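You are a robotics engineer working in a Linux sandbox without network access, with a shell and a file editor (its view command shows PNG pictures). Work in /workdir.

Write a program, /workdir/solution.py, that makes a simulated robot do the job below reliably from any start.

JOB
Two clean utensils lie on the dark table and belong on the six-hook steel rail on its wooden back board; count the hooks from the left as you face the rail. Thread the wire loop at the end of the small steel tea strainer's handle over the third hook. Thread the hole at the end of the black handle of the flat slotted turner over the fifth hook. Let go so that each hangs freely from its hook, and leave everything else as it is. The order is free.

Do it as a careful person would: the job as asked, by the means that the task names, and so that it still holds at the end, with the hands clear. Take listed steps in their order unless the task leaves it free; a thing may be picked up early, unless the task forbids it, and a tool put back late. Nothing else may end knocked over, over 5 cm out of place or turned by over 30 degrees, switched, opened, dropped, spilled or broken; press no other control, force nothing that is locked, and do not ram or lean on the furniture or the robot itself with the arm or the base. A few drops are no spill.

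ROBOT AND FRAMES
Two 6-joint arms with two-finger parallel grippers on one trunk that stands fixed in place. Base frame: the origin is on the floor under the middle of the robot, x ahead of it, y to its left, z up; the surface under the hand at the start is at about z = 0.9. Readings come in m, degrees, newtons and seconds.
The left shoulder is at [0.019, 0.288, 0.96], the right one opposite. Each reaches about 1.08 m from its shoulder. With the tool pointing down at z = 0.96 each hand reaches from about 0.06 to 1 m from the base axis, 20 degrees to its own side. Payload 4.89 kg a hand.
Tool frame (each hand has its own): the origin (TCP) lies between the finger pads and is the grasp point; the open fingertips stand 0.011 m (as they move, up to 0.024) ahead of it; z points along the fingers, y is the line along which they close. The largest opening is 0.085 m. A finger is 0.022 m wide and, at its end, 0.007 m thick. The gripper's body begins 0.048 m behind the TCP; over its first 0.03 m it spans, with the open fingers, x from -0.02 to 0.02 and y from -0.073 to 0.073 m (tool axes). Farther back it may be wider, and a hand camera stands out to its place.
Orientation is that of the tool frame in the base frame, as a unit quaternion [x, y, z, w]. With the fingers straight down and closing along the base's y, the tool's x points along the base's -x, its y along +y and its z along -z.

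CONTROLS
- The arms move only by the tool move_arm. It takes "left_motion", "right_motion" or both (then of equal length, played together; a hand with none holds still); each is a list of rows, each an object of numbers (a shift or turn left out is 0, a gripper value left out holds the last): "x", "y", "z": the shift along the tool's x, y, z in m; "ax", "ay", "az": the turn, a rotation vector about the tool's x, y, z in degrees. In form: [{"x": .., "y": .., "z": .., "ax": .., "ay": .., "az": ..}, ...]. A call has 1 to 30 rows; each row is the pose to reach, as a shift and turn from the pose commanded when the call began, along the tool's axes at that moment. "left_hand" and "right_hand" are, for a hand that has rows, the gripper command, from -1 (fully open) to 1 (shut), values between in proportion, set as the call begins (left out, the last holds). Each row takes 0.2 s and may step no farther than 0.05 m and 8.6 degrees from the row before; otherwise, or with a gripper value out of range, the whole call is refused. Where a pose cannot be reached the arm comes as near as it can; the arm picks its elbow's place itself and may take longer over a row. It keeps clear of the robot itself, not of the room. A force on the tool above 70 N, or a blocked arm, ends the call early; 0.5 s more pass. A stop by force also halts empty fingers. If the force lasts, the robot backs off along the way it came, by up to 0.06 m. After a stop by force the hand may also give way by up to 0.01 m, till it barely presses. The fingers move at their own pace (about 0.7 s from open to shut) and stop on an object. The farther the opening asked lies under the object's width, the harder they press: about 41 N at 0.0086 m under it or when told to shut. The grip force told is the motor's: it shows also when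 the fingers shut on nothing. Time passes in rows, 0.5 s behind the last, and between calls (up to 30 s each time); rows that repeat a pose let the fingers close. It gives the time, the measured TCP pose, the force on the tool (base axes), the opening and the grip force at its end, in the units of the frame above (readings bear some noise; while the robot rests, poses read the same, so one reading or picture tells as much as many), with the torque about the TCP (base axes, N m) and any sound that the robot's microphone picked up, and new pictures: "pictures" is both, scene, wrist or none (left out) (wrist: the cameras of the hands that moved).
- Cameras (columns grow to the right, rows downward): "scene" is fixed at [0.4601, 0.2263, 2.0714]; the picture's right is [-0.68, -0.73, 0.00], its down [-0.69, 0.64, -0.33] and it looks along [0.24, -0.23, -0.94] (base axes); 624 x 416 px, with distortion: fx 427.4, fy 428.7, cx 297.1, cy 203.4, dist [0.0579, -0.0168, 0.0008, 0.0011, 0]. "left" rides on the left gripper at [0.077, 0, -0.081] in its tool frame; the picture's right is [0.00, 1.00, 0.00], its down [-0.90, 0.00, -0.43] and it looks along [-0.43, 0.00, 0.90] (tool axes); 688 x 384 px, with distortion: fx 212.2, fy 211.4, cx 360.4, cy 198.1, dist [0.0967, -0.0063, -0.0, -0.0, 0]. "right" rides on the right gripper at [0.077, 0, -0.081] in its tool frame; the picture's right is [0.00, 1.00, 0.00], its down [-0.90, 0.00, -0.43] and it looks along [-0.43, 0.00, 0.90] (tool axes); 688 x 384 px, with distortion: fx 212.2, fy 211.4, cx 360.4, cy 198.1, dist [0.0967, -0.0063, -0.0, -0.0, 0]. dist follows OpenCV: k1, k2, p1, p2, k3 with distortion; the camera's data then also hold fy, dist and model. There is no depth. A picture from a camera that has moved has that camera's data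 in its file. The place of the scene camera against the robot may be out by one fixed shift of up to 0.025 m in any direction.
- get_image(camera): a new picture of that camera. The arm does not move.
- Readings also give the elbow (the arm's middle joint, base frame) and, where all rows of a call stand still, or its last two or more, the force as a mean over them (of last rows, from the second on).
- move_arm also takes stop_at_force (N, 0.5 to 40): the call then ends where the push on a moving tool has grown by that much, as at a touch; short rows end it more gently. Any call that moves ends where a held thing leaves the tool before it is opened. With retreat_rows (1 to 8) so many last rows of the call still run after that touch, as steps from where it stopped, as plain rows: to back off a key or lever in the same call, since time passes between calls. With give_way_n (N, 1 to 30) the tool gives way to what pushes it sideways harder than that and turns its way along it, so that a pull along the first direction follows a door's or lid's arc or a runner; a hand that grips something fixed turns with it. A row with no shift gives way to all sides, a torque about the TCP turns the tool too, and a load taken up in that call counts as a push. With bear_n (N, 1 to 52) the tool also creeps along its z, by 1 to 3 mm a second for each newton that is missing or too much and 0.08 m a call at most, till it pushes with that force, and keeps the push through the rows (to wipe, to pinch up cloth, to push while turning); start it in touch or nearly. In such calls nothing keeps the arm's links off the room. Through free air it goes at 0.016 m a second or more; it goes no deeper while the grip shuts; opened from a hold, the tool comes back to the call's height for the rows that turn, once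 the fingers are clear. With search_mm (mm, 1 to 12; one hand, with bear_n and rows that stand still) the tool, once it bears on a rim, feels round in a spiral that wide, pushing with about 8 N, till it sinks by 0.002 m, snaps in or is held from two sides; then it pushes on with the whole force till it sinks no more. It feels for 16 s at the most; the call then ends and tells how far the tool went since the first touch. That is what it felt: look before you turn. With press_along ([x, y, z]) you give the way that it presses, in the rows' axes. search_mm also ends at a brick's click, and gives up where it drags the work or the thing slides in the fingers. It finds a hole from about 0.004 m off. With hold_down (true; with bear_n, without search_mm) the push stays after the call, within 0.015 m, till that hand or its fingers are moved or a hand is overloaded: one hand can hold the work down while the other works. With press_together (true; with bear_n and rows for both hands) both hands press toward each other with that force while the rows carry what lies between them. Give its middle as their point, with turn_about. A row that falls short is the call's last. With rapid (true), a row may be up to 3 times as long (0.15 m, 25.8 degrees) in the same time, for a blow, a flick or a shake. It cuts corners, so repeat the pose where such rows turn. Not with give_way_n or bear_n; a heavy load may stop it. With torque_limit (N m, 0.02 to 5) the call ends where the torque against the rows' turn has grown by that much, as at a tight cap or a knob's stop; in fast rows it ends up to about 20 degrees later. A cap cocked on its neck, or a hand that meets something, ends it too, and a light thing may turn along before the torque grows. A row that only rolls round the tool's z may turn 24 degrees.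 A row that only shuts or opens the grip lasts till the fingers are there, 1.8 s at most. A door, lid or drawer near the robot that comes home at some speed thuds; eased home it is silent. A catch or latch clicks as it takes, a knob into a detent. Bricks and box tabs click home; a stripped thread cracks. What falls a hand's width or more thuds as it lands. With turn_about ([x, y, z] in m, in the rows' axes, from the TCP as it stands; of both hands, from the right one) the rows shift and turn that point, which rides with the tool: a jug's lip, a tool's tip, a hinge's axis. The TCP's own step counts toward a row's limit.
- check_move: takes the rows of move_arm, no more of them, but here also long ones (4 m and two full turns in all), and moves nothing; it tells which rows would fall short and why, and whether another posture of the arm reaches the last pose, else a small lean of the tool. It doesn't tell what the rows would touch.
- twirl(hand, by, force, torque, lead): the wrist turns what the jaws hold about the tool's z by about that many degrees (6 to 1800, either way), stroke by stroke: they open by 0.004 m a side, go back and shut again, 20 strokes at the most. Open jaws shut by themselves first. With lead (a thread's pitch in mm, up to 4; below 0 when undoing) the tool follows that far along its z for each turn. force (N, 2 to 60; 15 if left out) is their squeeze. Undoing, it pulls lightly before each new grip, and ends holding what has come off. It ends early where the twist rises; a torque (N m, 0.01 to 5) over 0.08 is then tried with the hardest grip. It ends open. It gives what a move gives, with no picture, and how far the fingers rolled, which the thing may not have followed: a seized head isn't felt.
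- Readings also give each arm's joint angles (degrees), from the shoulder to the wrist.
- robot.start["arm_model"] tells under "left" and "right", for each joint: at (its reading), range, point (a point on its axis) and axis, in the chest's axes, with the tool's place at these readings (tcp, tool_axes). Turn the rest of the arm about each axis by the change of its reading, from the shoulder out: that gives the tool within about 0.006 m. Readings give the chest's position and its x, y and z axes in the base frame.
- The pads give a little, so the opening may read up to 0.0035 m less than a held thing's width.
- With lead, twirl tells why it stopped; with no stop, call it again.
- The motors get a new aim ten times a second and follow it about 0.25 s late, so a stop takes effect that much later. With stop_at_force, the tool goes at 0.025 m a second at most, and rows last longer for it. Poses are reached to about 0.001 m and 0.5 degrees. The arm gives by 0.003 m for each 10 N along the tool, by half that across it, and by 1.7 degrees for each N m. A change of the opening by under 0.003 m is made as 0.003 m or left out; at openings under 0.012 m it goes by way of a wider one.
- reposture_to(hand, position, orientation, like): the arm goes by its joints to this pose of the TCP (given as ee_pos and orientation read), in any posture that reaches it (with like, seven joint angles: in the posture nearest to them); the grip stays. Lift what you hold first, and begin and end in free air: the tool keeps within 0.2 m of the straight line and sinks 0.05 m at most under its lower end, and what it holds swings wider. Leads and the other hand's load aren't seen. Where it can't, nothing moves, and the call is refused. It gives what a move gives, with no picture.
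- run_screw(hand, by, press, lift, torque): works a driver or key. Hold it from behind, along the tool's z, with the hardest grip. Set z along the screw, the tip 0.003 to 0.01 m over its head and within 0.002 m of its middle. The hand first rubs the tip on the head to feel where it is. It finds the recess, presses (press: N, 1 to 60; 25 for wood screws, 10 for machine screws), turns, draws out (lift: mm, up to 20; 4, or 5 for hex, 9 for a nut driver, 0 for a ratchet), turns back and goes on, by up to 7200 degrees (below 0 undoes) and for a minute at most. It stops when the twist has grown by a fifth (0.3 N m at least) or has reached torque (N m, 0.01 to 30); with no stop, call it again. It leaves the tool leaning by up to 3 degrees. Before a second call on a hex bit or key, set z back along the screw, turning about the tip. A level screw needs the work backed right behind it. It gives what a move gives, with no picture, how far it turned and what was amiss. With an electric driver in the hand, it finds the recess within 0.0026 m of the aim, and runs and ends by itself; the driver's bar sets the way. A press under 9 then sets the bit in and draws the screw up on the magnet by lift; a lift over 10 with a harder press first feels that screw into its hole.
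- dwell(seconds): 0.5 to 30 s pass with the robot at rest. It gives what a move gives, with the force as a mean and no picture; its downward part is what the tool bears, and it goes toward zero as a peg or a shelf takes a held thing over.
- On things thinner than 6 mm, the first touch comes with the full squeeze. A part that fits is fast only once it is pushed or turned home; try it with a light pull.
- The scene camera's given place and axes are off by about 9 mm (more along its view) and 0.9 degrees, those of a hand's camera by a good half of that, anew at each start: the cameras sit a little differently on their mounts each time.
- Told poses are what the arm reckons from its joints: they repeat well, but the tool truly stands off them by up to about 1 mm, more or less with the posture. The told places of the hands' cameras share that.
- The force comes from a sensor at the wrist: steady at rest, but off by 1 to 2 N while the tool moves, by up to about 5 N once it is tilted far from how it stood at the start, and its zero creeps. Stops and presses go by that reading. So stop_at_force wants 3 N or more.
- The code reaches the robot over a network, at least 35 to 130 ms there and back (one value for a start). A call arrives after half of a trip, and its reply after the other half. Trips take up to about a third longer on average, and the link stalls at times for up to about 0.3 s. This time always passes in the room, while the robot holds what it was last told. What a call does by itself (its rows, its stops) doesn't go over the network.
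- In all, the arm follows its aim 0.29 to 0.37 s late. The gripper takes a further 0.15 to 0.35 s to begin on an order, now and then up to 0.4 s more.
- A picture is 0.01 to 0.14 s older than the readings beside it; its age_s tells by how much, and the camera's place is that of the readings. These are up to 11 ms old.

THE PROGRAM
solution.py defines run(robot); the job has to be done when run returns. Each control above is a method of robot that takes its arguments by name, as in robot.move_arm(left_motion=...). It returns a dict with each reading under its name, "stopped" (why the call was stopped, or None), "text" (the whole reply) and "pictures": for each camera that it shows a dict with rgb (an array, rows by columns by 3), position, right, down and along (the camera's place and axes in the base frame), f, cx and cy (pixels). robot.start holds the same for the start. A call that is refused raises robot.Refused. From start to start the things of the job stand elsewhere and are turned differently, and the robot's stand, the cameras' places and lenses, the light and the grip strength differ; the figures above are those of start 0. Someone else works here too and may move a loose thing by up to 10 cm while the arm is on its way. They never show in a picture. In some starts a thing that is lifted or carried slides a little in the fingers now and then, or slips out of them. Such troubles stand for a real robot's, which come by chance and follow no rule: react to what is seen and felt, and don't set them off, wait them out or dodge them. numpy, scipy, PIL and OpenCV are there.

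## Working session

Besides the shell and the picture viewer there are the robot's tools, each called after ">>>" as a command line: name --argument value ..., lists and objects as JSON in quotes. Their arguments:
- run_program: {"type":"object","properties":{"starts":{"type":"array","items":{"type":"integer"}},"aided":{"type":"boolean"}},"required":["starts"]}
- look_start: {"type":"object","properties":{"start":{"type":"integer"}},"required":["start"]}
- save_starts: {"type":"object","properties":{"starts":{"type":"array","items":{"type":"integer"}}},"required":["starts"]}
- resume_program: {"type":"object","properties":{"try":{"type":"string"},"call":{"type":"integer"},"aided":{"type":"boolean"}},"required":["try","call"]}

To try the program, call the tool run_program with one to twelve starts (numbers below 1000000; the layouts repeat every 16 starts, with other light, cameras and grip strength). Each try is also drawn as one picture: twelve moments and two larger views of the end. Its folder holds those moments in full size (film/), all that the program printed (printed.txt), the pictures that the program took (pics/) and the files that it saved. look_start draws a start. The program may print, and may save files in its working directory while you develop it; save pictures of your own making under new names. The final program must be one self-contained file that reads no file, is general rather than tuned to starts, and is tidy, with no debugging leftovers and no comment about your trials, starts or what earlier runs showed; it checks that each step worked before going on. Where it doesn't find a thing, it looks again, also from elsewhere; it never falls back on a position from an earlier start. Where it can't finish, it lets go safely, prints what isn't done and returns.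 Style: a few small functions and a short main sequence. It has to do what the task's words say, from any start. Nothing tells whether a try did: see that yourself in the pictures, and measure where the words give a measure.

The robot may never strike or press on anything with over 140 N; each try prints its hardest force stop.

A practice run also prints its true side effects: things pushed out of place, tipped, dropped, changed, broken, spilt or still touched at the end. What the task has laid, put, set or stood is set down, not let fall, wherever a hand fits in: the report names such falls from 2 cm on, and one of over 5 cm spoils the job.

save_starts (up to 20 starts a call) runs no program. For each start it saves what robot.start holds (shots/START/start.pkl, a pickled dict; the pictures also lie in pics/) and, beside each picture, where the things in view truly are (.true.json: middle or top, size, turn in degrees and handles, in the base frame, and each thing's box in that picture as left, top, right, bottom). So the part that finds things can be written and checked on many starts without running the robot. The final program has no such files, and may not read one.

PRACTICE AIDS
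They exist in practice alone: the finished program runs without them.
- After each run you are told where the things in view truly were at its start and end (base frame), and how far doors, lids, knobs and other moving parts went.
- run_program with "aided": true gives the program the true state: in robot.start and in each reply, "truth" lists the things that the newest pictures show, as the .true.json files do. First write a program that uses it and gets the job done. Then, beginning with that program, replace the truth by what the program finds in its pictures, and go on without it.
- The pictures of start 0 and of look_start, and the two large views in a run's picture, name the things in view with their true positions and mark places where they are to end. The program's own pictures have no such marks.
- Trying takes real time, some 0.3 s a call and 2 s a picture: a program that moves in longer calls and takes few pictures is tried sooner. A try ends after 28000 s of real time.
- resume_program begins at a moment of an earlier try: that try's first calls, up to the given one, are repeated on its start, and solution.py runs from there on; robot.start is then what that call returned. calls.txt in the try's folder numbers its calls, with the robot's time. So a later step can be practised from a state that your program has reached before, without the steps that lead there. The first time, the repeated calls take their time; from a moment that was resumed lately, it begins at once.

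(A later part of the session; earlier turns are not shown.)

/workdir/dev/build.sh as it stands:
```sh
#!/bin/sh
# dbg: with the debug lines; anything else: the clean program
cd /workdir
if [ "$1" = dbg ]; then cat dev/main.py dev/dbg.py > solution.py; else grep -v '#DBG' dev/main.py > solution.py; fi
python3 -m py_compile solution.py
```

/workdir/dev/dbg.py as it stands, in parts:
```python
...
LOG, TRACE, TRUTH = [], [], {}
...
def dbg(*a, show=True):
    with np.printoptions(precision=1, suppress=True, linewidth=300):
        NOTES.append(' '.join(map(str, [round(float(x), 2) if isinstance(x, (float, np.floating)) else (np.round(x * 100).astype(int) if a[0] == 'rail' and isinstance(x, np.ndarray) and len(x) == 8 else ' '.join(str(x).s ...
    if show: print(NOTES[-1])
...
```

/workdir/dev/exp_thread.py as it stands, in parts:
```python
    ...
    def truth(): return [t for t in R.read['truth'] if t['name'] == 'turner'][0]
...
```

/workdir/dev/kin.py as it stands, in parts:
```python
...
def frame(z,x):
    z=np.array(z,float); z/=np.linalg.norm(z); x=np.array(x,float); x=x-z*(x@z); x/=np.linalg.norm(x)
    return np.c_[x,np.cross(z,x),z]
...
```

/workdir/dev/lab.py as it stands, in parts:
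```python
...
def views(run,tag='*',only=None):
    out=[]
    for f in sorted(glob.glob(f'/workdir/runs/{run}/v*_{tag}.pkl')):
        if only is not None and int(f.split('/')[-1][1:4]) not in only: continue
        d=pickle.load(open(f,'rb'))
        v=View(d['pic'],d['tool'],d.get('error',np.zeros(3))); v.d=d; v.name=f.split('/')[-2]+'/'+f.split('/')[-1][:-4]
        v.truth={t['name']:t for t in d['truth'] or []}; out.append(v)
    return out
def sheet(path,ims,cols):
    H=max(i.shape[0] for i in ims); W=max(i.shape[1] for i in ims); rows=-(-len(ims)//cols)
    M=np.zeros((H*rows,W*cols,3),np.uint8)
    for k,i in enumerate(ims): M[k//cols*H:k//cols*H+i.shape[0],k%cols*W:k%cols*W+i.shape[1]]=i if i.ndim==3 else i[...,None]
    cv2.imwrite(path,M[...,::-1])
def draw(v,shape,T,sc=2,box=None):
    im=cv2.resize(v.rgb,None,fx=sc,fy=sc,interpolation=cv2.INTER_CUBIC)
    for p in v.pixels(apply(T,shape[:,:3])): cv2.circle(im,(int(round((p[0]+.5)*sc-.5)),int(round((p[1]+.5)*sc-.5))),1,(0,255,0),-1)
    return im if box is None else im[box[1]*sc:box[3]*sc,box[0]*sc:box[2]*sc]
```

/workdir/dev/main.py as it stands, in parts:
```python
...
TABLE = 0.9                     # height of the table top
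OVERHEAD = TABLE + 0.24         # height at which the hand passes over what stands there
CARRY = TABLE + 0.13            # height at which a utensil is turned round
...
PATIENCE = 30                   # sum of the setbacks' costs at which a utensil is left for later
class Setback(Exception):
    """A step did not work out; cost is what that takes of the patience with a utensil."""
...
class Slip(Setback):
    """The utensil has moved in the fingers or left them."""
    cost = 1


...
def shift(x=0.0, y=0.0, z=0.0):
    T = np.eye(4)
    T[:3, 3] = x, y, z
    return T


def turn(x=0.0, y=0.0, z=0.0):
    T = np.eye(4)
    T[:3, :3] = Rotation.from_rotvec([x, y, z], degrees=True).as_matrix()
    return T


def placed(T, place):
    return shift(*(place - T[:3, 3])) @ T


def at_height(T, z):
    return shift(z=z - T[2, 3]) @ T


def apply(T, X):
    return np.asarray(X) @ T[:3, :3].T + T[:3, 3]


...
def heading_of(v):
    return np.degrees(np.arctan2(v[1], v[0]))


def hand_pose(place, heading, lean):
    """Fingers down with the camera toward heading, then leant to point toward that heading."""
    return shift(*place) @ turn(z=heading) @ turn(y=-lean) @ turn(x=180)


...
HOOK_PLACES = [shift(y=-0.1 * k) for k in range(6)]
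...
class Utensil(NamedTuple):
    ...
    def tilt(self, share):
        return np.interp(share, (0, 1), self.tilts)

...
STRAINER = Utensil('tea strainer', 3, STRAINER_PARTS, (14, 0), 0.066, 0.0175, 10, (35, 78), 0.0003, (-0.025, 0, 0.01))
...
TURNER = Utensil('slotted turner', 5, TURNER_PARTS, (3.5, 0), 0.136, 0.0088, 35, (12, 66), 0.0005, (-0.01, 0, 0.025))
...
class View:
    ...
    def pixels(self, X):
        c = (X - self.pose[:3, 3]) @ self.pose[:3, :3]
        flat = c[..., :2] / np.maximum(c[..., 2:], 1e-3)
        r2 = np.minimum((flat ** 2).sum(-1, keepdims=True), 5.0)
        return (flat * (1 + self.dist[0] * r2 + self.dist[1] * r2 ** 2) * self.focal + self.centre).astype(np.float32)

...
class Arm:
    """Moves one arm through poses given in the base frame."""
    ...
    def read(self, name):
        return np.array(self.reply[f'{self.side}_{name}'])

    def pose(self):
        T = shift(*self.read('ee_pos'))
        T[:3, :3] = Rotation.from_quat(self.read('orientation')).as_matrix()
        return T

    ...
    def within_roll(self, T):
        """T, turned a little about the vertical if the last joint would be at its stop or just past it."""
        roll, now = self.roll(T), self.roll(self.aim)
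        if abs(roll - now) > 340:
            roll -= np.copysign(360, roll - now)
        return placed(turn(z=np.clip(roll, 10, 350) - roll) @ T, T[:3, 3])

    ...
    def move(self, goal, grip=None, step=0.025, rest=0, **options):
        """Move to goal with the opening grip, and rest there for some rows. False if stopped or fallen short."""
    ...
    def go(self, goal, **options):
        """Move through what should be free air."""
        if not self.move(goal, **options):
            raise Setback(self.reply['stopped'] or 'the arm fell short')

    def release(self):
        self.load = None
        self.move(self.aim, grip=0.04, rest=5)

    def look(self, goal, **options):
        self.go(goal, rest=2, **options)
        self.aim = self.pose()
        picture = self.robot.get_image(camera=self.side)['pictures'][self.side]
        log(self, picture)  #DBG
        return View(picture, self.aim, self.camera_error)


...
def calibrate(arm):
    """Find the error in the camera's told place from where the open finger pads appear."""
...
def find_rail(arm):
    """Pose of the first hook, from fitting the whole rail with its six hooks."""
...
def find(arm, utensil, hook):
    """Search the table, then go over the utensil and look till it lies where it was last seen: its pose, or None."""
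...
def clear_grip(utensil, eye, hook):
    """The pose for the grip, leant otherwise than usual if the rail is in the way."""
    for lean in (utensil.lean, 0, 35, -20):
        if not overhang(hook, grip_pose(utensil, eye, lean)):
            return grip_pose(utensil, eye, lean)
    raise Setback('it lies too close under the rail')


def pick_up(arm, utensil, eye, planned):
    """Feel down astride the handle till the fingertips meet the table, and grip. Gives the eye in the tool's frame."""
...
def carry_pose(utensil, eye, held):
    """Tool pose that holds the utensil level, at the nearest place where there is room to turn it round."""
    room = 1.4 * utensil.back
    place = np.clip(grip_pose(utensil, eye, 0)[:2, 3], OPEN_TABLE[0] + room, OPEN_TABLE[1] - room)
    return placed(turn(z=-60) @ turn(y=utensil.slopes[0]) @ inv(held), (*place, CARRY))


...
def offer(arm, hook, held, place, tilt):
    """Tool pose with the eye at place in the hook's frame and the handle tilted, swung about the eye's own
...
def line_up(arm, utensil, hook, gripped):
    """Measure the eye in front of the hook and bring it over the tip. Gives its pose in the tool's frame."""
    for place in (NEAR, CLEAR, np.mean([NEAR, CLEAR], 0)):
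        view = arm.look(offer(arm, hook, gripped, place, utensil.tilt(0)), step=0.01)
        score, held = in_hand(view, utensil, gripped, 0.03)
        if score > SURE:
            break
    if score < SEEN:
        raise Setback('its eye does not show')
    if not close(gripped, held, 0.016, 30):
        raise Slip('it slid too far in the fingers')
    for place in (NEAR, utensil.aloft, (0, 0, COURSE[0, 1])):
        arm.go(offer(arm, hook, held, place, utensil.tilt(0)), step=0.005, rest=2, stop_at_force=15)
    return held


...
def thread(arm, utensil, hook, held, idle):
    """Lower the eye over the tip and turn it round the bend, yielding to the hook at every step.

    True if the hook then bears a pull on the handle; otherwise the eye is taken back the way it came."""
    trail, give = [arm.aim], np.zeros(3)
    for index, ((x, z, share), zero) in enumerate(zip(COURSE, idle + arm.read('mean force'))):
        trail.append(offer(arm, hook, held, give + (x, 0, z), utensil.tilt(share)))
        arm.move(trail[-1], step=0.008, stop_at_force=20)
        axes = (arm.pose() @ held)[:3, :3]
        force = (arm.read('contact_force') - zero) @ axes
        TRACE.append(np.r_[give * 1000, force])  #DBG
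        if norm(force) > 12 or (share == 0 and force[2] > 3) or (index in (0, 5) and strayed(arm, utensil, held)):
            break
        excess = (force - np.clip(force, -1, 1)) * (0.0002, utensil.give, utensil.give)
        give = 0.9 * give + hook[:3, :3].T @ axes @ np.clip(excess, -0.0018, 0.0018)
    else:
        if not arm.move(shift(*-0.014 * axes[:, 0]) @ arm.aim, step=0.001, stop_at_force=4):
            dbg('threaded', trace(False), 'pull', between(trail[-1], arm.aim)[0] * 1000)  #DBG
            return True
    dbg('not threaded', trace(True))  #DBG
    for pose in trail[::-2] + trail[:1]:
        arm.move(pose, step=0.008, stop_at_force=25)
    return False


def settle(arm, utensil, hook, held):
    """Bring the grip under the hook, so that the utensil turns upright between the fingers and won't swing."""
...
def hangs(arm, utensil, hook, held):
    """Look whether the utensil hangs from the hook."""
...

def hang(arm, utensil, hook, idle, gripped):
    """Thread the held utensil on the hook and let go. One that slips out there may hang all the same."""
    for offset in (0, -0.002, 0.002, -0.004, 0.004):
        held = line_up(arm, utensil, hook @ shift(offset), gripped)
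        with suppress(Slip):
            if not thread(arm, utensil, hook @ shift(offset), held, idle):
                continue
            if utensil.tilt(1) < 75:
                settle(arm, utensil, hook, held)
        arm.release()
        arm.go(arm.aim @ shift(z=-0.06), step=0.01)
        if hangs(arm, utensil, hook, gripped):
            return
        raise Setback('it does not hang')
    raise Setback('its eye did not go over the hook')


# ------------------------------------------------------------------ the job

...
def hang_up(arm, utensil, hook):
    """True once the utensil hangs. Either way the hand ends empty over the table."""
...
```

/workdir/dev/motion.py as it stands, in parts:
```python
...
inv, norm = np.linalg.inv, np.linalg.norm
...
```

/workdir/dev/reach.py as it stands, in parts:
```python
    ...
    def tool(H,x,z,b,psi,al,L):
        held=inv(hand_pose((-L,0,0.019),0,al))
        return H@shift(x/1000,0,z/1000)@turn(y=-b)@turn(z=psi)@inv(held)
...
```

View /workdir/view/a.png

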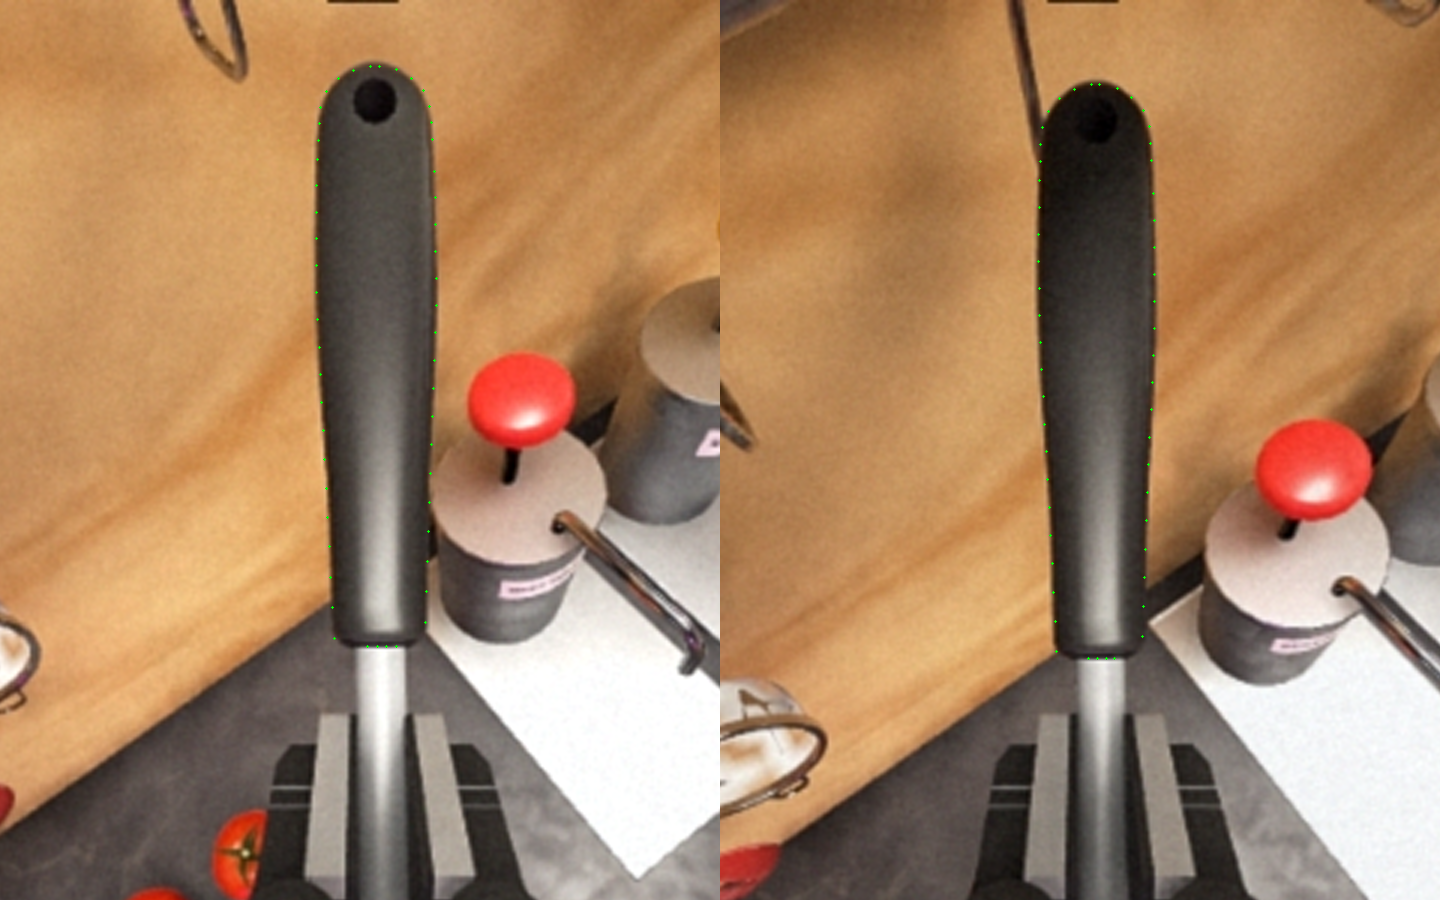

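```bash
cd /workdir/dev; python3 - <<'E'
s=open('main.py').read()
def rep(a,b,n=1):
    global s
    assert s.count(a)==n,(s.count(a),a)
    s=s.replace(a,b)
rep('''    """The utensil has moved in the fingers or left them."""''','''    """The utensil has left the fingers."""''')
rep("raise Slip('it slid too far in the fingers')","raise Setback('it slid too far in the fingers')")
rep("    trail, give = [arm.aim], np.zeros(3)","    trail, give = [offer(arm, hook, held, utensil.aloft, utensil.tilt(0)), arm.aim], np.zeros(3)")
a=s.index('def hang(arm'); b=s.index('# ------------------------------------------------------------------ the job')
s=s[:a]+'''def hook_on(arm, utensil, hook, idle, gripped):
    """Thread the eye, aiming a little nearer or farther after each miss. Gives its pose in the tool's frame."""
    for offset in (0, -0.002, 0.002, -0.004, 0.004):
        held = line_up(arm, utensil, hook @ shift(offset), gripped)
        if thread(arm, utensil, hook @ shift(offset), held, idle):
            return held
    raise Setback('its eye did not go over the hook')


def hang(arm, utensil, hook, idle, gripped):
    """Put the held utensil on the hook, let go and look. One that slips out there may hang all the same."""
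    with suppress(Slip):
        held = hook_on(arm, utensil, hook, idle, gripped)
        if utensil.tilt(1) < 75:
            settle(arm, utensil, hook, held)
    arm.release()
    arm.go(arm.aim @ shift(z=-0.06), step=0.01)
    if not hangs(arm, utensil, hook, gripped):
        raise Setback('it does not hang')


'''+s[b:]
open('main.py','w').write(s)
E
cat > stage.py <<'E'


_job = _run
def _run(robot):
    arm = Arm(robot, 'left')
    Arm(robot, 'right').move(hand_pose((0.48, -0.43, 1.35), 180, 0))
    calibrate(arm); rail = find_rail(arm); h3 = rail @ HOOK_PLACES[2]
    y = TRUTH['third utensil rail hook']['top'][1]
    case = min({0.129: 'A', 0.147: 'B', 0.141: 'C', 0.253: 'D', 0.154: 'E', 0.101: 'F'}.items(), key=lambda k: abs(k[0] - y))[1]
    U = TURNER if case in 'BF' else STRAINER
    if case == 'C':
        t = find(arm, TURNER, h3); place, heading = apply(t, [-0.06, 0.02, 0]), heading_of(t[:3, 0]) + 80
    else:
        x, y, heading = dict(A=(-0.075, 0.035, -22), B=(-0.16, -0.11, 5), D=(-0.03, -0.05, -90), E=(-0.10, 0.0, -10), F=(-0.15, -0.2, -10))[case]
        place, heading = apply(h3, [x, y, 0]), heading + heading_of(h3[:3, 0])
    for _ in range(10):
        try:
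            eye = find(arm, U, h3); held = pick_up(arm, U, eye, clear_grip(U, eye, h3)); level = carry_pose(U, eye, held)
            arm.go(at_height(arm.aim, CARRY), step=0.01); arm.go(arm.within_roll(placed(arm.aim, level[:3, 3])), step=0.015); arm.go(level)
            over = placed(turn(z=heading) @ turn(x=25 if case == 'D' else 0) @ turn(y=-4) @ inv(held), (*place[:2], CARRY - 0.03))
            arm.go(placed(over, arm.aim[:3, 3])); arm.go(over, step=0.015)
            arm.move(at_height(over, TABLE + 0.03), step=0.002, stop_at_force=3)
            arm.load = None; arm.move(arm.aim, grip=0.028, rest=5); arm.go(arm.aim @ shift(z=-0.12), step=0.005); arm.go(placed(arm.aim, (0.5, 0.15, OVERHEAD)))
            dbg('staged', case, arm.reply['time']); break
        except Setback as why:
            dbg('stage', why); arm.release(); arm.go(at_height(arm.aim, OVERHEAD))
    arm.look(arm.aim); dbg(TRUTH['turner' if U is TURNER else 'tea strainer'])
    global PATIENCE; PATIENCE = 12
    dbg(hang_up(arm, U, rail @ HOOK_PLACES[U.hook - 1]))
E
./build.sh dbg; cat stage.py >> ../solution.py; python3 - <<'E'
import os; os.chdir('/workdir/dev')
exec(open('lab.py').read())
held=shift(z=0.004)@STRAINER.held(25)
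print((turn(z=-90)@turn(x=25)@turn(y=-4)@inv(held))[:3,2])
E
```

```text
[ 0.4 -0.5 -0.8]
```

>>> run_program --starts '[0,100,102,108,97,13]' --aided true

```text
start 0: the program ran to its end; ended at 364 s after 149 calls; force stops 0; side effects: none; picture: runs/027_start0/film.png
truly, at the start (base frame, m): tea strainer middle [0.435, 0.083, 0.924], turned 61.0 degrees; third utensil rail hook top [0.874, 0.129, 1.365], turned -92.0 degrees; turner middle [0.569, 0.161, 0.91], turned 88.0 degrees; fifth utensil rail hook top [0.866, -0.071, 1.365], turned -92.0 degrees
truly, at the end (base frame, m): tea strainer middle [0.775, 0.174, 0.924], turned 169.0 degrees; third utensil rail hook top [0.874, 0.129, 1.365], turned -92.0 degrees; turner middle [0.569, 0.161, 0.91], turned 88.0 degrees; fifth utensil rail hook top [0.866, -0.071, 1.365], turned -92.0 degrees; slotted spoon middle [0.879, 0.229, 1.207], turned 170.0 degrees; tomato middle [0.78, 0.224, 0.926]; tomato middle [0.776, 0.128, 0.926]; whisk middle [0.883, 0.322, 1.222], turned 90.0 degrees; tomato middle [0.773, 0.03, 0.926]; oil bottle cap middle [0.395, -0.442, 1.063], turned -91.0 degrees; dressing mixer head middle [0.678, -0.614, 1.22], slid to 0.0 (shut 0.0, open 0.128); bread roll middle [0.809, 0.382, 0.923]; bread roll middle [0.682, 0.387, 0.923]; vinegar bottle cap middle [0.399, -0.332, 1.043], turned -85.0 degrees; beet dressing pump knob middle [0.836, -0.18, 1.157], slid to -0.0 (shut 0.0, open 0.04); dressing mixer spindle middle [0.663, -0.613, 1.085], turned to 0.0 degrees (shut 0.0, open 360.0)
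truly, parts that move: dressing mixer head slides from 0 (shut) to 128 (open) mm: 0 at the start, 0 to 0 on the way, 0 at the end; dressing mixer spindle turns from 0 (shut) to 360 (open) degrees: 0 at the start, 0 to 0 on the way, 0 at the end; vinaigrette pump knob slides from 0 (shut) to 40 (open) mm: -0 at the start, -0 to -0 on the way, -0 at the end; topping jar clasp turns from 0 (shut) to 100 (open) degrees: 0 at the start, 0 to 0 on the way, 0 at the end; topping jar clasp turns from 0 (shut) to 100 (open) degrees: 0 at the start, 0 to 0 on the way, 0 at the end; topping jar clasp turns from 0 (shut) to 100 (open) degrees: 0 at the start, 0 to 0 on the way, 0 at the end; topping jar lid turns from 0 (shut) to 125 (open) degrees: -0 at the start, -0 to -0 on the way, -0 at the end; topping jar clasp turns from 0 (shut) to 100 (open) degrees: 0 at the start, 0 to 0 on the way, 0 at the end
stage it has been moved
staged A 104.5
{'name': 'tea strainer', 'centre': [0.775, 0.171, 0.925], 'size': [0.184, 0.065, 0.047], 'yaw': 164.0, 'tilt': 5, 'foot_top_z': [0.895, 0.955], 'handles': [[0.814, 0.16, 0.917]]}
Setback with the tea strainer: stopped in row 3 (left hand): the force on the tool changed by as much as was asked; the commanded pose now lies on the row's line, as far along as the tool got.
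Setback with the tea strainer: stopped in row 3 (left hand): the force on the tool changed by as much as was asked; the commanded pose now lies on the row's line, as far along as the tool got.
False

start 100: the program ran to its end; ended at 375 s after 155 calls; force stops 0; side effects: none; picture: runs/027_start100/film.png
truly, at the start (base frame, m): tea strainer middle [0.304, 0.219, 0.924], turned 89.0 degrees; third utensil rail hook top [0.829, 0.147, 1.365], turned -86.0 degrees; turner middle [0.534, 0.094, 0.91], turned 74.0 degrees; fifth utensil rail hook top [0.841, -0.053, 1.365], turned -86.0 degrees; vinegar bottle cap middle [0.405, -0.361, 1.043], turned -79.0 degrees; oil bottle cap middle [0.412, -0.471, 1.063], turned -85.0 degrees; dressing jar lid middle [0.386, -0.232, 0.984], turned -95.0 degrees; vinegar bottle middle [0.405, -0.361, 0.974], turned -79.0 degrees; dressing jar middle [0.386, -0.232, 0.944], turned -95.0 degrees; vinaigrette pump knob middle [0.835, -0.354, 1.157], slid to -0.0 (shut 0.0, open 0.04); oil bottle middle [0.412, -0.471, 0.984], turned -85.0 degrees; beet dressing pump knob middle [0.823, -0.164, 1.157], slid to -0.0 (shut 0.0, open 0.04); dressing mixer head middle [0.712, -0.612, 1.22], slid to 0.0 (shut 0.0, open 0.128); vinaigrette pump middle [0.735, -0.36, 1.003], turned -86.0 degrees; beet dressing pump middle [0.723, -0.17, 1.003], turned -86.0 degrees; dressing mixer spindle middle [0.696, -0.613, 1.085], turned to 0.0 degrees (shut 0.0, open 360.0)
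truly, at the end (base frame, m): tea strainer middle [0.304, 0.219, 0.924], turned 89.0 degrees; third utensil rail hook top [0.829, 0.147, 1.365], turned -86.0 degrees; turner middle [0.844, -0.052, 1.206], turned 11.0 degrees; fifth utensil rail hook top [0.841, -0.053, 1.365], turned -86.0 degrees; oil bottle cap middle [0.412, -0.471, 1.063], turned -85.0 degrees; vinegar bottle cap middle [0.405, -0.361, 1.043], turned -79.0 degrees; dressing mixer head middle [0.712, -0.612, 1.22], slid to 0.0 (shut 0.0, open 0.128); tomato middle [0.731, 0.138, 0.926]; tomato middle [0.725, 0.232, 0.926]; bread roll middle [0.611, 0.384, 0.923]; tomato middle [0.738, 0.038, 0.926]; slotted spoon middle [0.823, 0.247, 1.207], turned 176.0 degrees; dressing mixer spindle middle [0.696, -0.613, 1.085], turned to 0.0 degrees (shut 0.0, open 360.0); oil bottle middle [0.412, -0.471, 0.984], turned -85.0 degrees; vinegar bottle middle [0.405, -0.361, 0.974], turned -79.0 degrees; whisk middle [0.817, 0.34, 1.222], turned 96.0 degrees
truly, parts that move: vinaigrette pump knob slides from 0 (shut) to 40 (open) mm: -0 at the start, -0 to -0 on the way, -0 at the end; beet dressing pump knob slides from 0 (shut) to 40 (open) mm: -0 at the start, -0 to -0 on the way, -0 at the end; dressing mixer head slides from 0 (shut) to 128 (open) mm: 0 at the start, 0 to 0 on the way, 0 at the end; dressing mixer spindle turns from 0 (shut) to 360 (open) degrees: 0 at the start, 0 to 0 on the way, 0 at the end; topping jar clasp turns from 0 (shut) to 100 (open) degrees: 0 at the start, 0 to 0 on the way, 0 at the end; topping jar clasp turns from 0 (shut) to 100 (open) degrees: 0 at the start, 0 to 0 on the way, 0 at the end; topping jar clasp turns from 0 (shut) to 100 (open) degrees: 0 at the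 start, 0 to 0 on the way, 0 at the end; topping jar lid turns from 0 (shut) to 125 (open) degrees: -0 at the start, -0 to -0 on the way, -0 at the end
staged B 86.9
{'name': 'turner', 'centre': [0.651, 0.025, 0.939], 'size': [0.327, 0.077, 0.019], 'yaw': -171.0, 'tilt': 13, 'foot_top_z': [0.891, 0.986], 'handles': [[0.752, 0.04, 0.963]]}
Setback with the slotted turner: it has to be gripped anew.
threaded 24 steps, entry maxF [0.6 0.7 1. ]; maxF [2.4 1.2 1.9] give [ 0.1 -0.2 0.4] pull [-0.2 -0.8 -0.1]
True

start 102: the program ran to its end; ended at 1445 s after 529 calls; force stops 0; side effects: none; picture: runs/027_start102/film.png
truly, at the start (base frame, m): tea strainer middle [0.473, 0.079, 0.924], turned -117.0 degrees; third utensil rail hook top [0.864, 0.141, 1.365], turned -90.0 degrees; turner middle [0.634, 0.097, 0.91], turned 85.0 degrees; fifth utensil rail hook top [0.865, -0.059, 1.365], turned -90.0 degrees
truly, at the end (base frame, m): tea strainer middle [0.856, 0.141, 1.274], turned 0.0 degrees; third utensil rail hook top [0.864, 0.141, 1.365], turned -90.0 degrees; turner middle [0.635, 0.097, 0.91], turned 85.0 degrees; fifth utensil rail hook top [0.865, -0.059, 1.365], turned -90.0 degrees; oil bottle cap middle [0.409, -0.449, 1.063], turned -88.0 degrees; dressing mixer head middle [0.699, -0.609, 1.22], slid to 0.0 (shut 0.0, open 0.128); vinegar bottle cap middle [0.409, -0.339, 1.043], turned -82.0 degrees; tomato middle [0.767, 0.139, 0.926]; tomato middle [0.766, 0.233, 0.926]; bread roll middle [0.662, 0.391, 0.923]; tomato middle [0.767, 0.039, 0.926]; dressing mixer spindle middle [0.684, -0.609, 1.085], turned to 0.0 degrees (shut 0.0, open 360.0); oil bottle middle [0.409, -0.449, 0.984], turned -88.0 degrees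; dressing jar lid middle [0.399, -0.209, 0.984], turned -99.0 degrees; slotted spoon middle [0.865, 0.241, 1.207], turned 173.0 degrees; vinegar bottle middle [0.409, -0.339, 0.974], turned -82.0 degrees
truly, parts that move: dressing mixer head slides from 0 (shut) to 128 (open) mm: 0 at the start, 0 to 0 on the way, 0 at the end; dressing mixer spindle turns from 0 (shut) to 360 (open) degrees: 0 at the start, 0 to 0 on the way, 0 at the end; vinaigrette pump knob slides from 0 (shut) to 40 (open) mm: -0 at the start, -0 to -0 on the way, -0 at the end; topping jar clasp turns from 0 (shut) to 100 (open) degrees: 0 at the start, 0 to 0 on the way, 0 at the end; topping jar clasp turns from 0 (shut) to 100 (open) degrees: 0 at the start, 0 to 0 on the way, 0 at the end; topping jar clasp turns from 0 (shut) to 100 (open) degrees: 0 at the start, 0 to 0 on the way, 0 at the end; topping jar clasp turns from 0 (shut) to 100 (open) degrees: 0 at the start, 0 to 0 on the way, 0 at the end; topping jar clasp turns from 0 (shut) to 100 (open) degrees: 0 at the start, 0 to 0 on the way, 0 at the end
! 161.7 [11.4 22.2 25.7] [ 0.6 0.1 -0.2] [ 20. -7.3 0. 111.2 132.5 92.4 -175.5] [-1.1 -0.3 1.1] 28.3 None
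stage the arm fell short
! 285.8 [12.1 21.9 25.5] [ 0. 0.2 -0.5] [ 19.9 -7.3 0. 111.3 132.6 92.3 -175.7] [-0.9 -0.6 1.2] 28.3 None
stage the arm fell short
! 410.1 [12. 22.1 25. ] [ 0.4 -0.1 -0.6] [ 20.1 -7.3 0. 111.1 132.4 92.7 -175.3] [-1.2 -0.5 1.7] 28.3 None
stage the arm fell short
! 533.0 [16.2 27. 33.9] [ 0. 0.4 -0.5] [ 20.4 -5.9 0. 111. 134.1 92.4 -175.4] [-1.1 -0.6 1.9] 28.3 None
stage the arm fell short
! 655.3 [13.2 22.6 25. ] [ 0.3 -0.1 -0.7] [ 19.9 -7.1 0. 110.6 131.8 92.2 -175.4] [-1.4 -0.9 2.1] 28.3 None
stage the arm fell short
! 776.2 [15.1 26.8 32.8] [ 0. 0.2 -0.5] [ 20.5 -6.2 0. 111.4 134.5 92.6 -175.3] [-1.3 -0.7 2.1] 28.3 None
stage the arm fell short
! 895.8 [16.9 26.6 32.2] [ 0.1 0. -0.3] [ 20.4 -6. 0. 110.6 133.3 92.4 -175.3] [-1.1 -0.7 1.5] 28.3 None
stage the arm fell short
! 1017.8 [11.8 21.2 25.4] [ 0. 0.4 -0.5] [ 19.8 -7.4 0. 111.2 132.5 92.3 -175.7] [-1.4 -0.3 1.7] 28.3 None
stage the arm fell short
! 1140.0 [11. 23.2 25.4] [ 0.4 0.5 -0.8] [ 20. -7.5 0. 111.5 133. 92.2 -175.3] [-1.6 -0.7 1.7] 28.3 None
stage the arm fell short
! 1261.9 [12.7 22.1 24.8] [ 0.4 -0.1 -0.6] [ 20.1 -7.2 0. 111. 132.3 92.6 -175.3] [-1.4 -0.5 1.4] 28.3 None
stage the arm fell short
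{'name': 'tea strainer', 'centre': [0.634, 0.002, 0.924], 'size': [0.184, 0.065, 0.047], 'yaw': 164.0, 'tilt': 3, 'foot_top_z': [0.898, 0.951], 'handles': [[0.673, -0.008, 0.915]]}
threaded 24 steps, entry maxF [0.5 1.3 0.4]; maxF [0.8 1.3 0.8] give [0. 0. 0.] pull [-4.2 0.5 -2. ]
True

start 108: the program ran to its end; ended at 830 s after 287 calls; force stops 0; side effects: none; picture: runs/027_start108/film.png
truly, at the start (base frame, m): tea strainer middle [0.387, 0.264, 0.924], turned 138.0 degrees; third utensil rail hook top [0.797, 0.253, 1.365], turned -83.0 degrees; turner middle [0.541, 0.221, 0.91], turned -82.0 degrees; fifth utensil rail hook top [0.821, 0.055, 1.365], turned -83.0 degrees; vinegar bottle cap middle [0.402, -0.279, 1.043], turned -75.0 degrees; oil bottle cap middle [0.415, -0.388, 1.063], turned -81.0 degrees; vinegar bottle middle [0.402, -0.279, 0.974], turned -75.0 degrees; oil bottle middle [0.415, -0.388, 0.984], turned -81.0 degrees; dressing jar lid middle [0.376, -0.151, 0.984], turned -92.0 degrees; dressing mixer head middle [0.723, -0.511, 1.22], slid to 0.0 (shut 0.0, open 0.128); vinaigrette pump knob middle [0.831, -0.246, 1.157], slid to -0.0 (shut 0.0, open 0.04); dressing mixer spindle middle [0.708, -0.513, 1.085], turned to 0.0 degrees (shut 0.0, open 360.0); dressing jar middle [0.376, -0.151, 0.944], turned -92.0 degrees; beet dressing pump knob middle [0.808, -0.058, 1.157], slid to -0.0 (shut 0.0, open 0.04); vinaigrette pump middle [0.732, -0.258, 1.003], turned -83.0 degrees; mixing cup middle [0.435, -0.547, 0.953], turned 97.0 degrees
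truly, at the end (base frame, m): tea strainer middle [0.774, 0.205, 0.924], turned 91.0 degrees; third utensil rail hook top [0.797, 0.253, 1.365], turned -83.0 degrees; turner middle [0.541, 0.221, 0.91], turned -82.0 degrees; fifth utensil rail hook top [0.821, 0.055, 1.365], turned -83.0 degrees; beet dressing pump knob middle [0.808, -0.058, 1.157], slid to -0.0 (shut 0.0, open 0.04); beet dressing pump middle [0.709, -0.07, 1.003], turned -83.0 degrees; tomato middle [0.713, 0.139, 0.926]; dressing mixer head middle [0.723, -0.511, 1.22], slid to 0.0 (shut 0.0, open 0.128); oil bottle cap middle [0.415, -0.388, 1.063], turned -81.0 degrees; vinaigrette pump knob middle [0.831, -0.246, 1.157], slid to -0.0 (shut 0.0, open 0.04); tomato middle [0.697, 0.239, 0.926]; vinaigrette pump middle [0.732, -0.258, 1.003], turned -83.0 degrees; vinegar bottle cap middle [0.402, -0.279, 1.043], turned -75.0 degrees; dressing jar lid middle [0.376, -0.151, 0.984], turned -92.0 degrees; dressing mixer spindle middle [0.708, -0.513, 1.085], turned to 0.0 degrees (shut 0.0, open 360.0); slotted spoon middle [0.785, 0.352, 1.207], turned 180.0 degrees
truly, parts that move: dressing mixer head slides from 0 (shut) to 128 (open) mm: 0 at the start, 0 to 0 on the way, 0 at the end; vinaigrette pump knob slides from 0 (shut) to 40 (open) mm: -0 at the start, -0 to -0 on the way, -0 at the end; dressing mixer spindle turns from 0 (shut) to 360 (open) degrees: 0 at the start, 0 to 0 on the way, 0 at the end; beet dressing pump knob slides from 0 (shut) to 40 (open) mm: -0 at the start, -0 to -0 on the way, -0 at the end; topping jar clasp turns from 0 (shut) to 100 (open) degrees: 0 at the start, 0 to 0 on the way, 0 at the end; topping jar lid turns from 0 (shut) to 125 (open) degrees: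 -0 at the start, -0 to -0 on the way, -0 at the end; topping jar clasp turns from 0 (shut) to 100 (open) degrees: 0 at the start, 0 to 0 on the way, 0 at the end; topping jar clasp turns from 0 (shut) to 100 (open) degrees: 0 at the start, 0 to 0 on the way, 0 at the end
stage it has been moved
staged D 117.8
{'name': 'tea strainer', 'centre': [0.774, 0.205, 0.924], 'size': [0.184, 0.065, 0.047], 'yaw': 91.0, 'tilt': 3, 'foot_top_z': [0.898, 0.949], 'handles': [[0.775, 0.165, 0.914]]}
Setback with the tea strainer: it was not found lying flat on the table.
Setback with the tea strainer: it was not found lying flat on the table.
False

start 97: the program ran to its end; ended at 758 s after 250 calls; force stops 0; side effects: none; picture: runs/027_start97/film.png
truly, at the start (base frame, m): tea strainer middle [0.294, -0.087, 0.924], turned -148.0 degrees; third utensil rail hook top [0.81, 0.154, 1.365], turned -87.0 degrees; turner middle [0.374, 0.282, 0.91], turned -45.0 degrees; fifth utensil rail hook top [0.821, -0.046, 1.365], turned -87.0 degrees; topping jar clasp middle [0.771, -0.18, 1.621], turned to 0.0 degrees (shut 0.0, open 100.0)
truly, at the end (base frame, m): tea strainer middle [0.683, 0.144, 0.948], turned 171.0 degrees; third utensil rail hook top [0.81, 0.154, 1.365], turned -87.0 degrees; turner middle [0.374, 0.282, 0.91], turned -45.0 degrees; fifth utensil rail hook top [0.821, -0.046, 1.365], turned -87.0 degrees; tomato middle [0.719, 0.046, 0.926]; beet dressing pump knob middle [0.801, -0.157, 1.157], slid to -0.0 (shut 0.0, open 0.04); tomato middle [0.713, 0.146, 0.926]; beet dressing pump middle [0.701, -0.163, 1.003], turned -87.0 degrees; oil bottle cap middle [0.387, -0.46, 1.063], turned -85.0 degrees; dressing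 mixer head middle [0.686, -0.604, 1.22], slid to 0.0 (shut 0.0, open 0.128); slotted spoon middle [0.805, 0.254, 1.207], turned 176.0 degrees; tomato middle [0.707, 0.239, 0.926]; vinegar bottle cap middle [0.381, -0.35, 1.043], turned -79.0 degrees; vinaigrette pump knob middle [0.812, -0.347, 1.157], slid to -0.0 (shut 0.0, open 0.04); dressing jar lid middle [0.364, -0.221, 0.984], turned -97.0 degrees; oil bottle middle [0.387, -0.46, 0.984], turned -85.0 degrees
truly, parts that move: topping jar clasp turns from 0 (shut) to 100 (open) degrees: 0 at the start, 0 to 0 on the way, 0 at the end; dressing mixer head slides from 0 (shut) to 128 (open) mm: 0 at the start, 0 to 0 on the way, 0 at the end; dressing mixer spindle turns from 0 (shut) to 360 (open) degrees: 0 at the start, 0 to 0 on the way, 0 at the end; vinaigrette pump knob slides from 0 (shut) to 40 (open) mm: -0 at the start, -0 to -0 on the way, -0 at the end; topping jar clasp turns from 0 (shut) to 100 (open) degrees: 0 at the start, 0 to 0 on the way, 0 at the end; topping jar clasp turns from 0 (shut) to 100 (open) degrees: 0 at the start, 0 to 0 on the way, 0 at the end; topping jar lid turns from 0 (shut) to 125 (open) degrees: -0 at the start, -0 to -0 on the way, -0 at the end; topping jar lid turns from 0 (shut) to 125 (open) degrees: -0 at the start, -0 to -0 on the way, -0 at the end
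staged E 110.8
{'name': 'tea strainer', 'centre': [0.683, 0.144, 0.948], 'size': [0.184, 0.065, 0.047], 'yaw': 171.0, 'tilt': 30, 'foot_top_z': [0.88, 1.016], 'handles': [[0.722, 0.139, 0.959]]}
Setback with the tea strainer: it was not found lying flat on the table.
Setback with the tea strainer: it was not found lying flat on the table.
False

start 13: the program ran to its end; ended at 342 s after 139 calls; force stops 0; side effects: none; picture: runs/027_start13/film.png
truly, at the start (base frame, m): tea strainer middle [0.45, 0.115, 0.924], turned -91.0 degrees; third utensil rail hook top [0.841, 0.101, 1.365], turned -92.0 degrees; turner middle [0.587, 0.11, 0.91], turned -101.0 degrees; fifth utensil rail hook top [0.836, -0.099, 1.365], turned -92.0 degrees; topping jar clasp middle [0.78, -0.056, 1.621], turned to 0.0 degrees (shut 0.0, open 100.0)
truly, at the end (base frame, m): tea strainer middle [0.45, 0.115, 0.924], turned -91.0 degrees; third utensil rail hook top [0.841, 0.101, 1.365], turned -92.0 degrees; turner middle [0.838, -0.099, 1.206], turned -1.0 degrees; fifth utensil rail hook top [0.836, -0.099, 1.365], turned -92.0 degrees; dressing mixer head middle [0.654, -0.644, 1.22], slid to 0.0 (shut 0.0, open 0.128); oil bottle cap middle [0.368, -0.476, 1.063], turned -90.0 degrees; vinegar bottle cap middle [0.371, -0.366, 1.043], turned -84.0 degrees; bread roll middle [0.647, 0.357, 0.923]; tomato middle [0.744, 0.101, 0.926]; tomato middle [0.746, 0.195, 0.926]; tomato middle [0.741, 0.001, 0.926]; slotted spoon middle [0.845, 0.201, 1.207], turned 171.0 degrees; dressing mixer spindle middle [0.638, -0.644, 1.085], turned to 0.0 degrees (shut 0.0, open 360.0); vinaigrette pump knob middle [0.801, -0.398, 1.157], slid to -0.0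 (shut 0.0, open 0.04); chia rusk middle [0.816, -0.4, 1.549], turned 134.0 degrees; topping jar clasp middle [0.771, -0.398, 1.621], turned to 0.0 degrees (shut 0.0, open 100.0)
truly, parts that move: topping jar clasp turns from 0 (shut) to 100 (open) degrees: 0 at the start, 0 to 0 on the way, 0 at the end; dressing mixer head slides from 0 (shut) to 128 (open) mm: 0 at the start, 0 to 0 on the way, 0 at the end; dressing mixer spindle turns from 0 (shut) to 360 (open) degrees: 0 at the start, 0 to 0 on the way, 0 at the end; vinaigrette pump knob slides from 0 (shut) to 40 (open) mm: -0 at the start, -0 to -0 on the way, -0 at the end; topping jar clasp turns from 0 (shut) to 100 (open) degrees: 0 at the start, 0 to 0 on the way, 0 at the end; topping jar clasp turns from 0 (shut) to 100 (open) degrees: 0 at the start, 0 to 0 on the way, 0 at the end; topping jar lid turns from 0 (shut) to 125 (open) degrees: -0 at the start, -0 to -0 on the way, -0 at the end; topping jar clasp turns from 0 (shut) to 100 (open) degrees: 0 at the start, 0 to 0 on the way, 0 at the end
staged F 102.1
{'name': 'turner', 'centre': [0.659, -0.093, 0.912], 'size': [0.327, 0.077, 0.019], 'yaw': 168.0, 'tilt': 2, 'foot_top_z': [0.897, 0.927], 'handles': [[0.762, -0.115, 0.915]]}
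threaded 24 steps, entry maxF [0.5 0.5 0.5]; maxF [1.3 1. 1. ] give [-0. 0. -0.] pull [-0.4 0. -0.7]
True
```

```bash
cd /workdir/dev; for s in 0 108 97; do echo == $s; sed -n '/^staged/,$p' ../runs/027_start$s/notes.txt | cut -c1-130 | head -18; done; cat > t25.py <<'E'
from lab import *
ims=[]
for run,t0 in (('027_start0',104),('027_start108',118),('027_start97',111)):
    V=[v for v in views(run,'spot',only=range(10,45)) if v.d['time']>t0]
    c=np.array([v.truth['tea strainer']['centre'] for v in V if 'tea strainer' in v.truth][0])
    V.sort(key=lambda v:norm(v.pose[:3,3]-c))
    for v in V[:8:2]:
        p=np.clip(v.pixels(c[None])[0].astype(int),90,(598,294)); print(v.name,v.tool[:3,3]*1000)
        ims.append(draw(v,np.zeros((0,7)),v.tool,2,(p[0]-90,p[1]-90,p[0]+90,p[1]+90)))
sheet('/workdir/view/a.png',ims,4)
E
python3 t25.py
```

```text
== 0
staged A 104.5
{'name': 'tea strainer', 'centre': [0.775, 0.171, 0.925], 'size': [0.184, 0.065, 0.047], 'yaw': 164.0, 'tilt': 5, 'foot_top_z': [0
hook [-1.8 -0.5 0.7] 0.93
spot [-254.6 -98.1 -69. -141.8 109.4 -3.4] 0.46
spot [-255.8 -131.8 -70.7 112.5 137.7 2. ] 0.39
spot [-257.6 -112.4 -65.3 17.6 6.6 -70.4] 0.45
spot [-264.6 -97.9 -55.8 7.6 -5.1 -74.4] 0.33
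spot [-272.9 -66.1 -57.6 2.5 -2.5 -64.2] 0.42
spot [-5.1 -0.6 6.6 5.9 -1.3 0.9] 0.75
spot [ 0.2 0.6 7. -179.1 -1.4 -4. ] 0.79
there [ 0.7 1.4 5.2 -179.1 -1.6 -4. ] 1.08 [ 0.4 -0.7 1.8] -0.13 1.02 1.12 0.5
spot [-260.5 -90. -67.7 -138. 114.8 -4.5] 0.45
spot [-293.2 -128.9 -33.4 -102.1 -139.5 -14. ] 0.34
spot [-263.1 -104.7 -64.4 20. 4.7 -73.5] 0.45
spot [-270.9 -90.1 -58.4 123.4 -116. 11.7] 0.32
spot [-276.4 -57.9 -56.6 3.1 -2.7 -67.4] 0.43
spot [-5.2 -1.1 5.6 4.2 -0.1 0.3] 0.75
spot [ 0.6 -0. 5.4 2.7 -1.2 0.6] 0.77
== 108
staged D 117.8
{'name': 'tea strainer', 'centre': [0.774, 0.205, 0.924], 'size': [0.184, 0.065, 0.047], 'yaw': 91.0, 'tilt': 3, 'foot_top_z': [0.
hook [-2.4 -0.3 -0.1] 0.98
spot [-128.1 -252. 13.9 30. -167. 38.8] 0.47
spot [ 389. -353.3 159.8 -5.1 -20. 17.3] 0.45
spot [102.1 68.8 26.2 100.2 134.7 12.4] 0.35
spot [-210.1 25.3 4.7 -6.4 12.2 178.5] 0.36
spot [ -99.3 -239.9 -0.7 -26.3 -15.9 7.3] 0.38
spot [ 0. -0.3 1.6 -173.2 10.8 -19.6] 0.53
spot [ -46.1 -224.9 -4. -21.4 -13.4 2.6] 0.46
spot [-192.5 64. -29.8 14. 168.2 -1.3] 0.39
spot [-249.2 -44.9 -58.9 16.5 165.5 2.6] 0.41
spot [ 341.9 -359.9 114.9 165. 25.1 14.8] 0.43
spot [ 361.1 -354.6 164.8 -2.6 -9.3 24.6] 0.65
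spot [249.3 12.1 54.4 -6.8 -6.4 34.8] 0.37
spot [-234.5 -36.2 -42. -17. 8.7 159.6] 0.42
spot [257.1 -8.6 46.4 -10.1 -6.1 16. ] 0.51
spot [ -81. -122.3 -15.4 175. -27.1 17.3] 0.29
== 97
staged E 110.8
{'name': 'tea strainer', 'centre': [0.683, 0.144, 0.948], 'size': [0.184, 0.065, 0.047], 'yaw': 171.0, 'tilt': 30, 'foot_top_z': [
hook [-1. -0.6 -1.4] 1.03
spot [-428.4 114.8 65.2 48.4 30.2 142.9] 0.39
spot [-424.6 93. 87.1 -22.1 -138.8 11.1] 0.47
spot [-27.7 -80.7 -18.1 -1.4 12.8 -36.2] 0.38
spot [-171.3 -1.9 -9.9 -4.8 14.2 -131.9] 0.41
spot [-436.6 122.6 37.9 -0.2 18.6 139.4] 0.41
spot [-175.1 3.6 -22.3 -2.3 13.3 -136.1] 0.47
spot [-400.1 85.3 72.4 29.9 20.3 136.3] 0.44
spot [-171.6 -0.3 -11.2 -5.9 14.7 -132.9] 0.49
spot [ -35.4 244.1 -31.1 -133.3 -99. 8.6] 0.42
spot [-403.5 82.3 73.9 36.3 12.6 149.9] 0.31
spot [-372.4 -424.8 71.7 -94.6 -129.3 19.1] 0.6
spot [-400. -498.6 21.5 -5.3 22.6 -99.3] 0.37
spot [-21.8 -71.7 -25.6 166.5 -45.9 -24.7] 0.47
spot [ 12.1 -355.9 -89.3 -6.2 25.9 -71.6] 0.44
spot [-414.1 106. 75.1 134.7 -56.9 -10.3] 0.48
027_start0/v031_spot [ 742.4  193.4 1066.9]
027_start0/v030_spot [ 695.9  149.9 1140.6]
027_start0/v044_spot [ 696.    90.6 1140.8]
027_start0/v025_spot [ 599.1  250.  1139.6]
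027_start108/v030_spot [ 633.9  150.5 1139.8]
027_start108/v034_spot [ 619.1  279.7 1140.4]
027_start108/v025_spot [ 599.9  250.4 1139.9]
027_start108/v044_spot [ 599.9   79.4 1139.7]
027_start97/v025_spot [ 635.3  149.7 1139.9]
027_start97/v044_spot [ 635.    89.3 1140.8]
027_start97/v019_spot [ 600.4   80.  1139.7]
027_start97/v031_spot [ 642.2   10.  1139.7]
```

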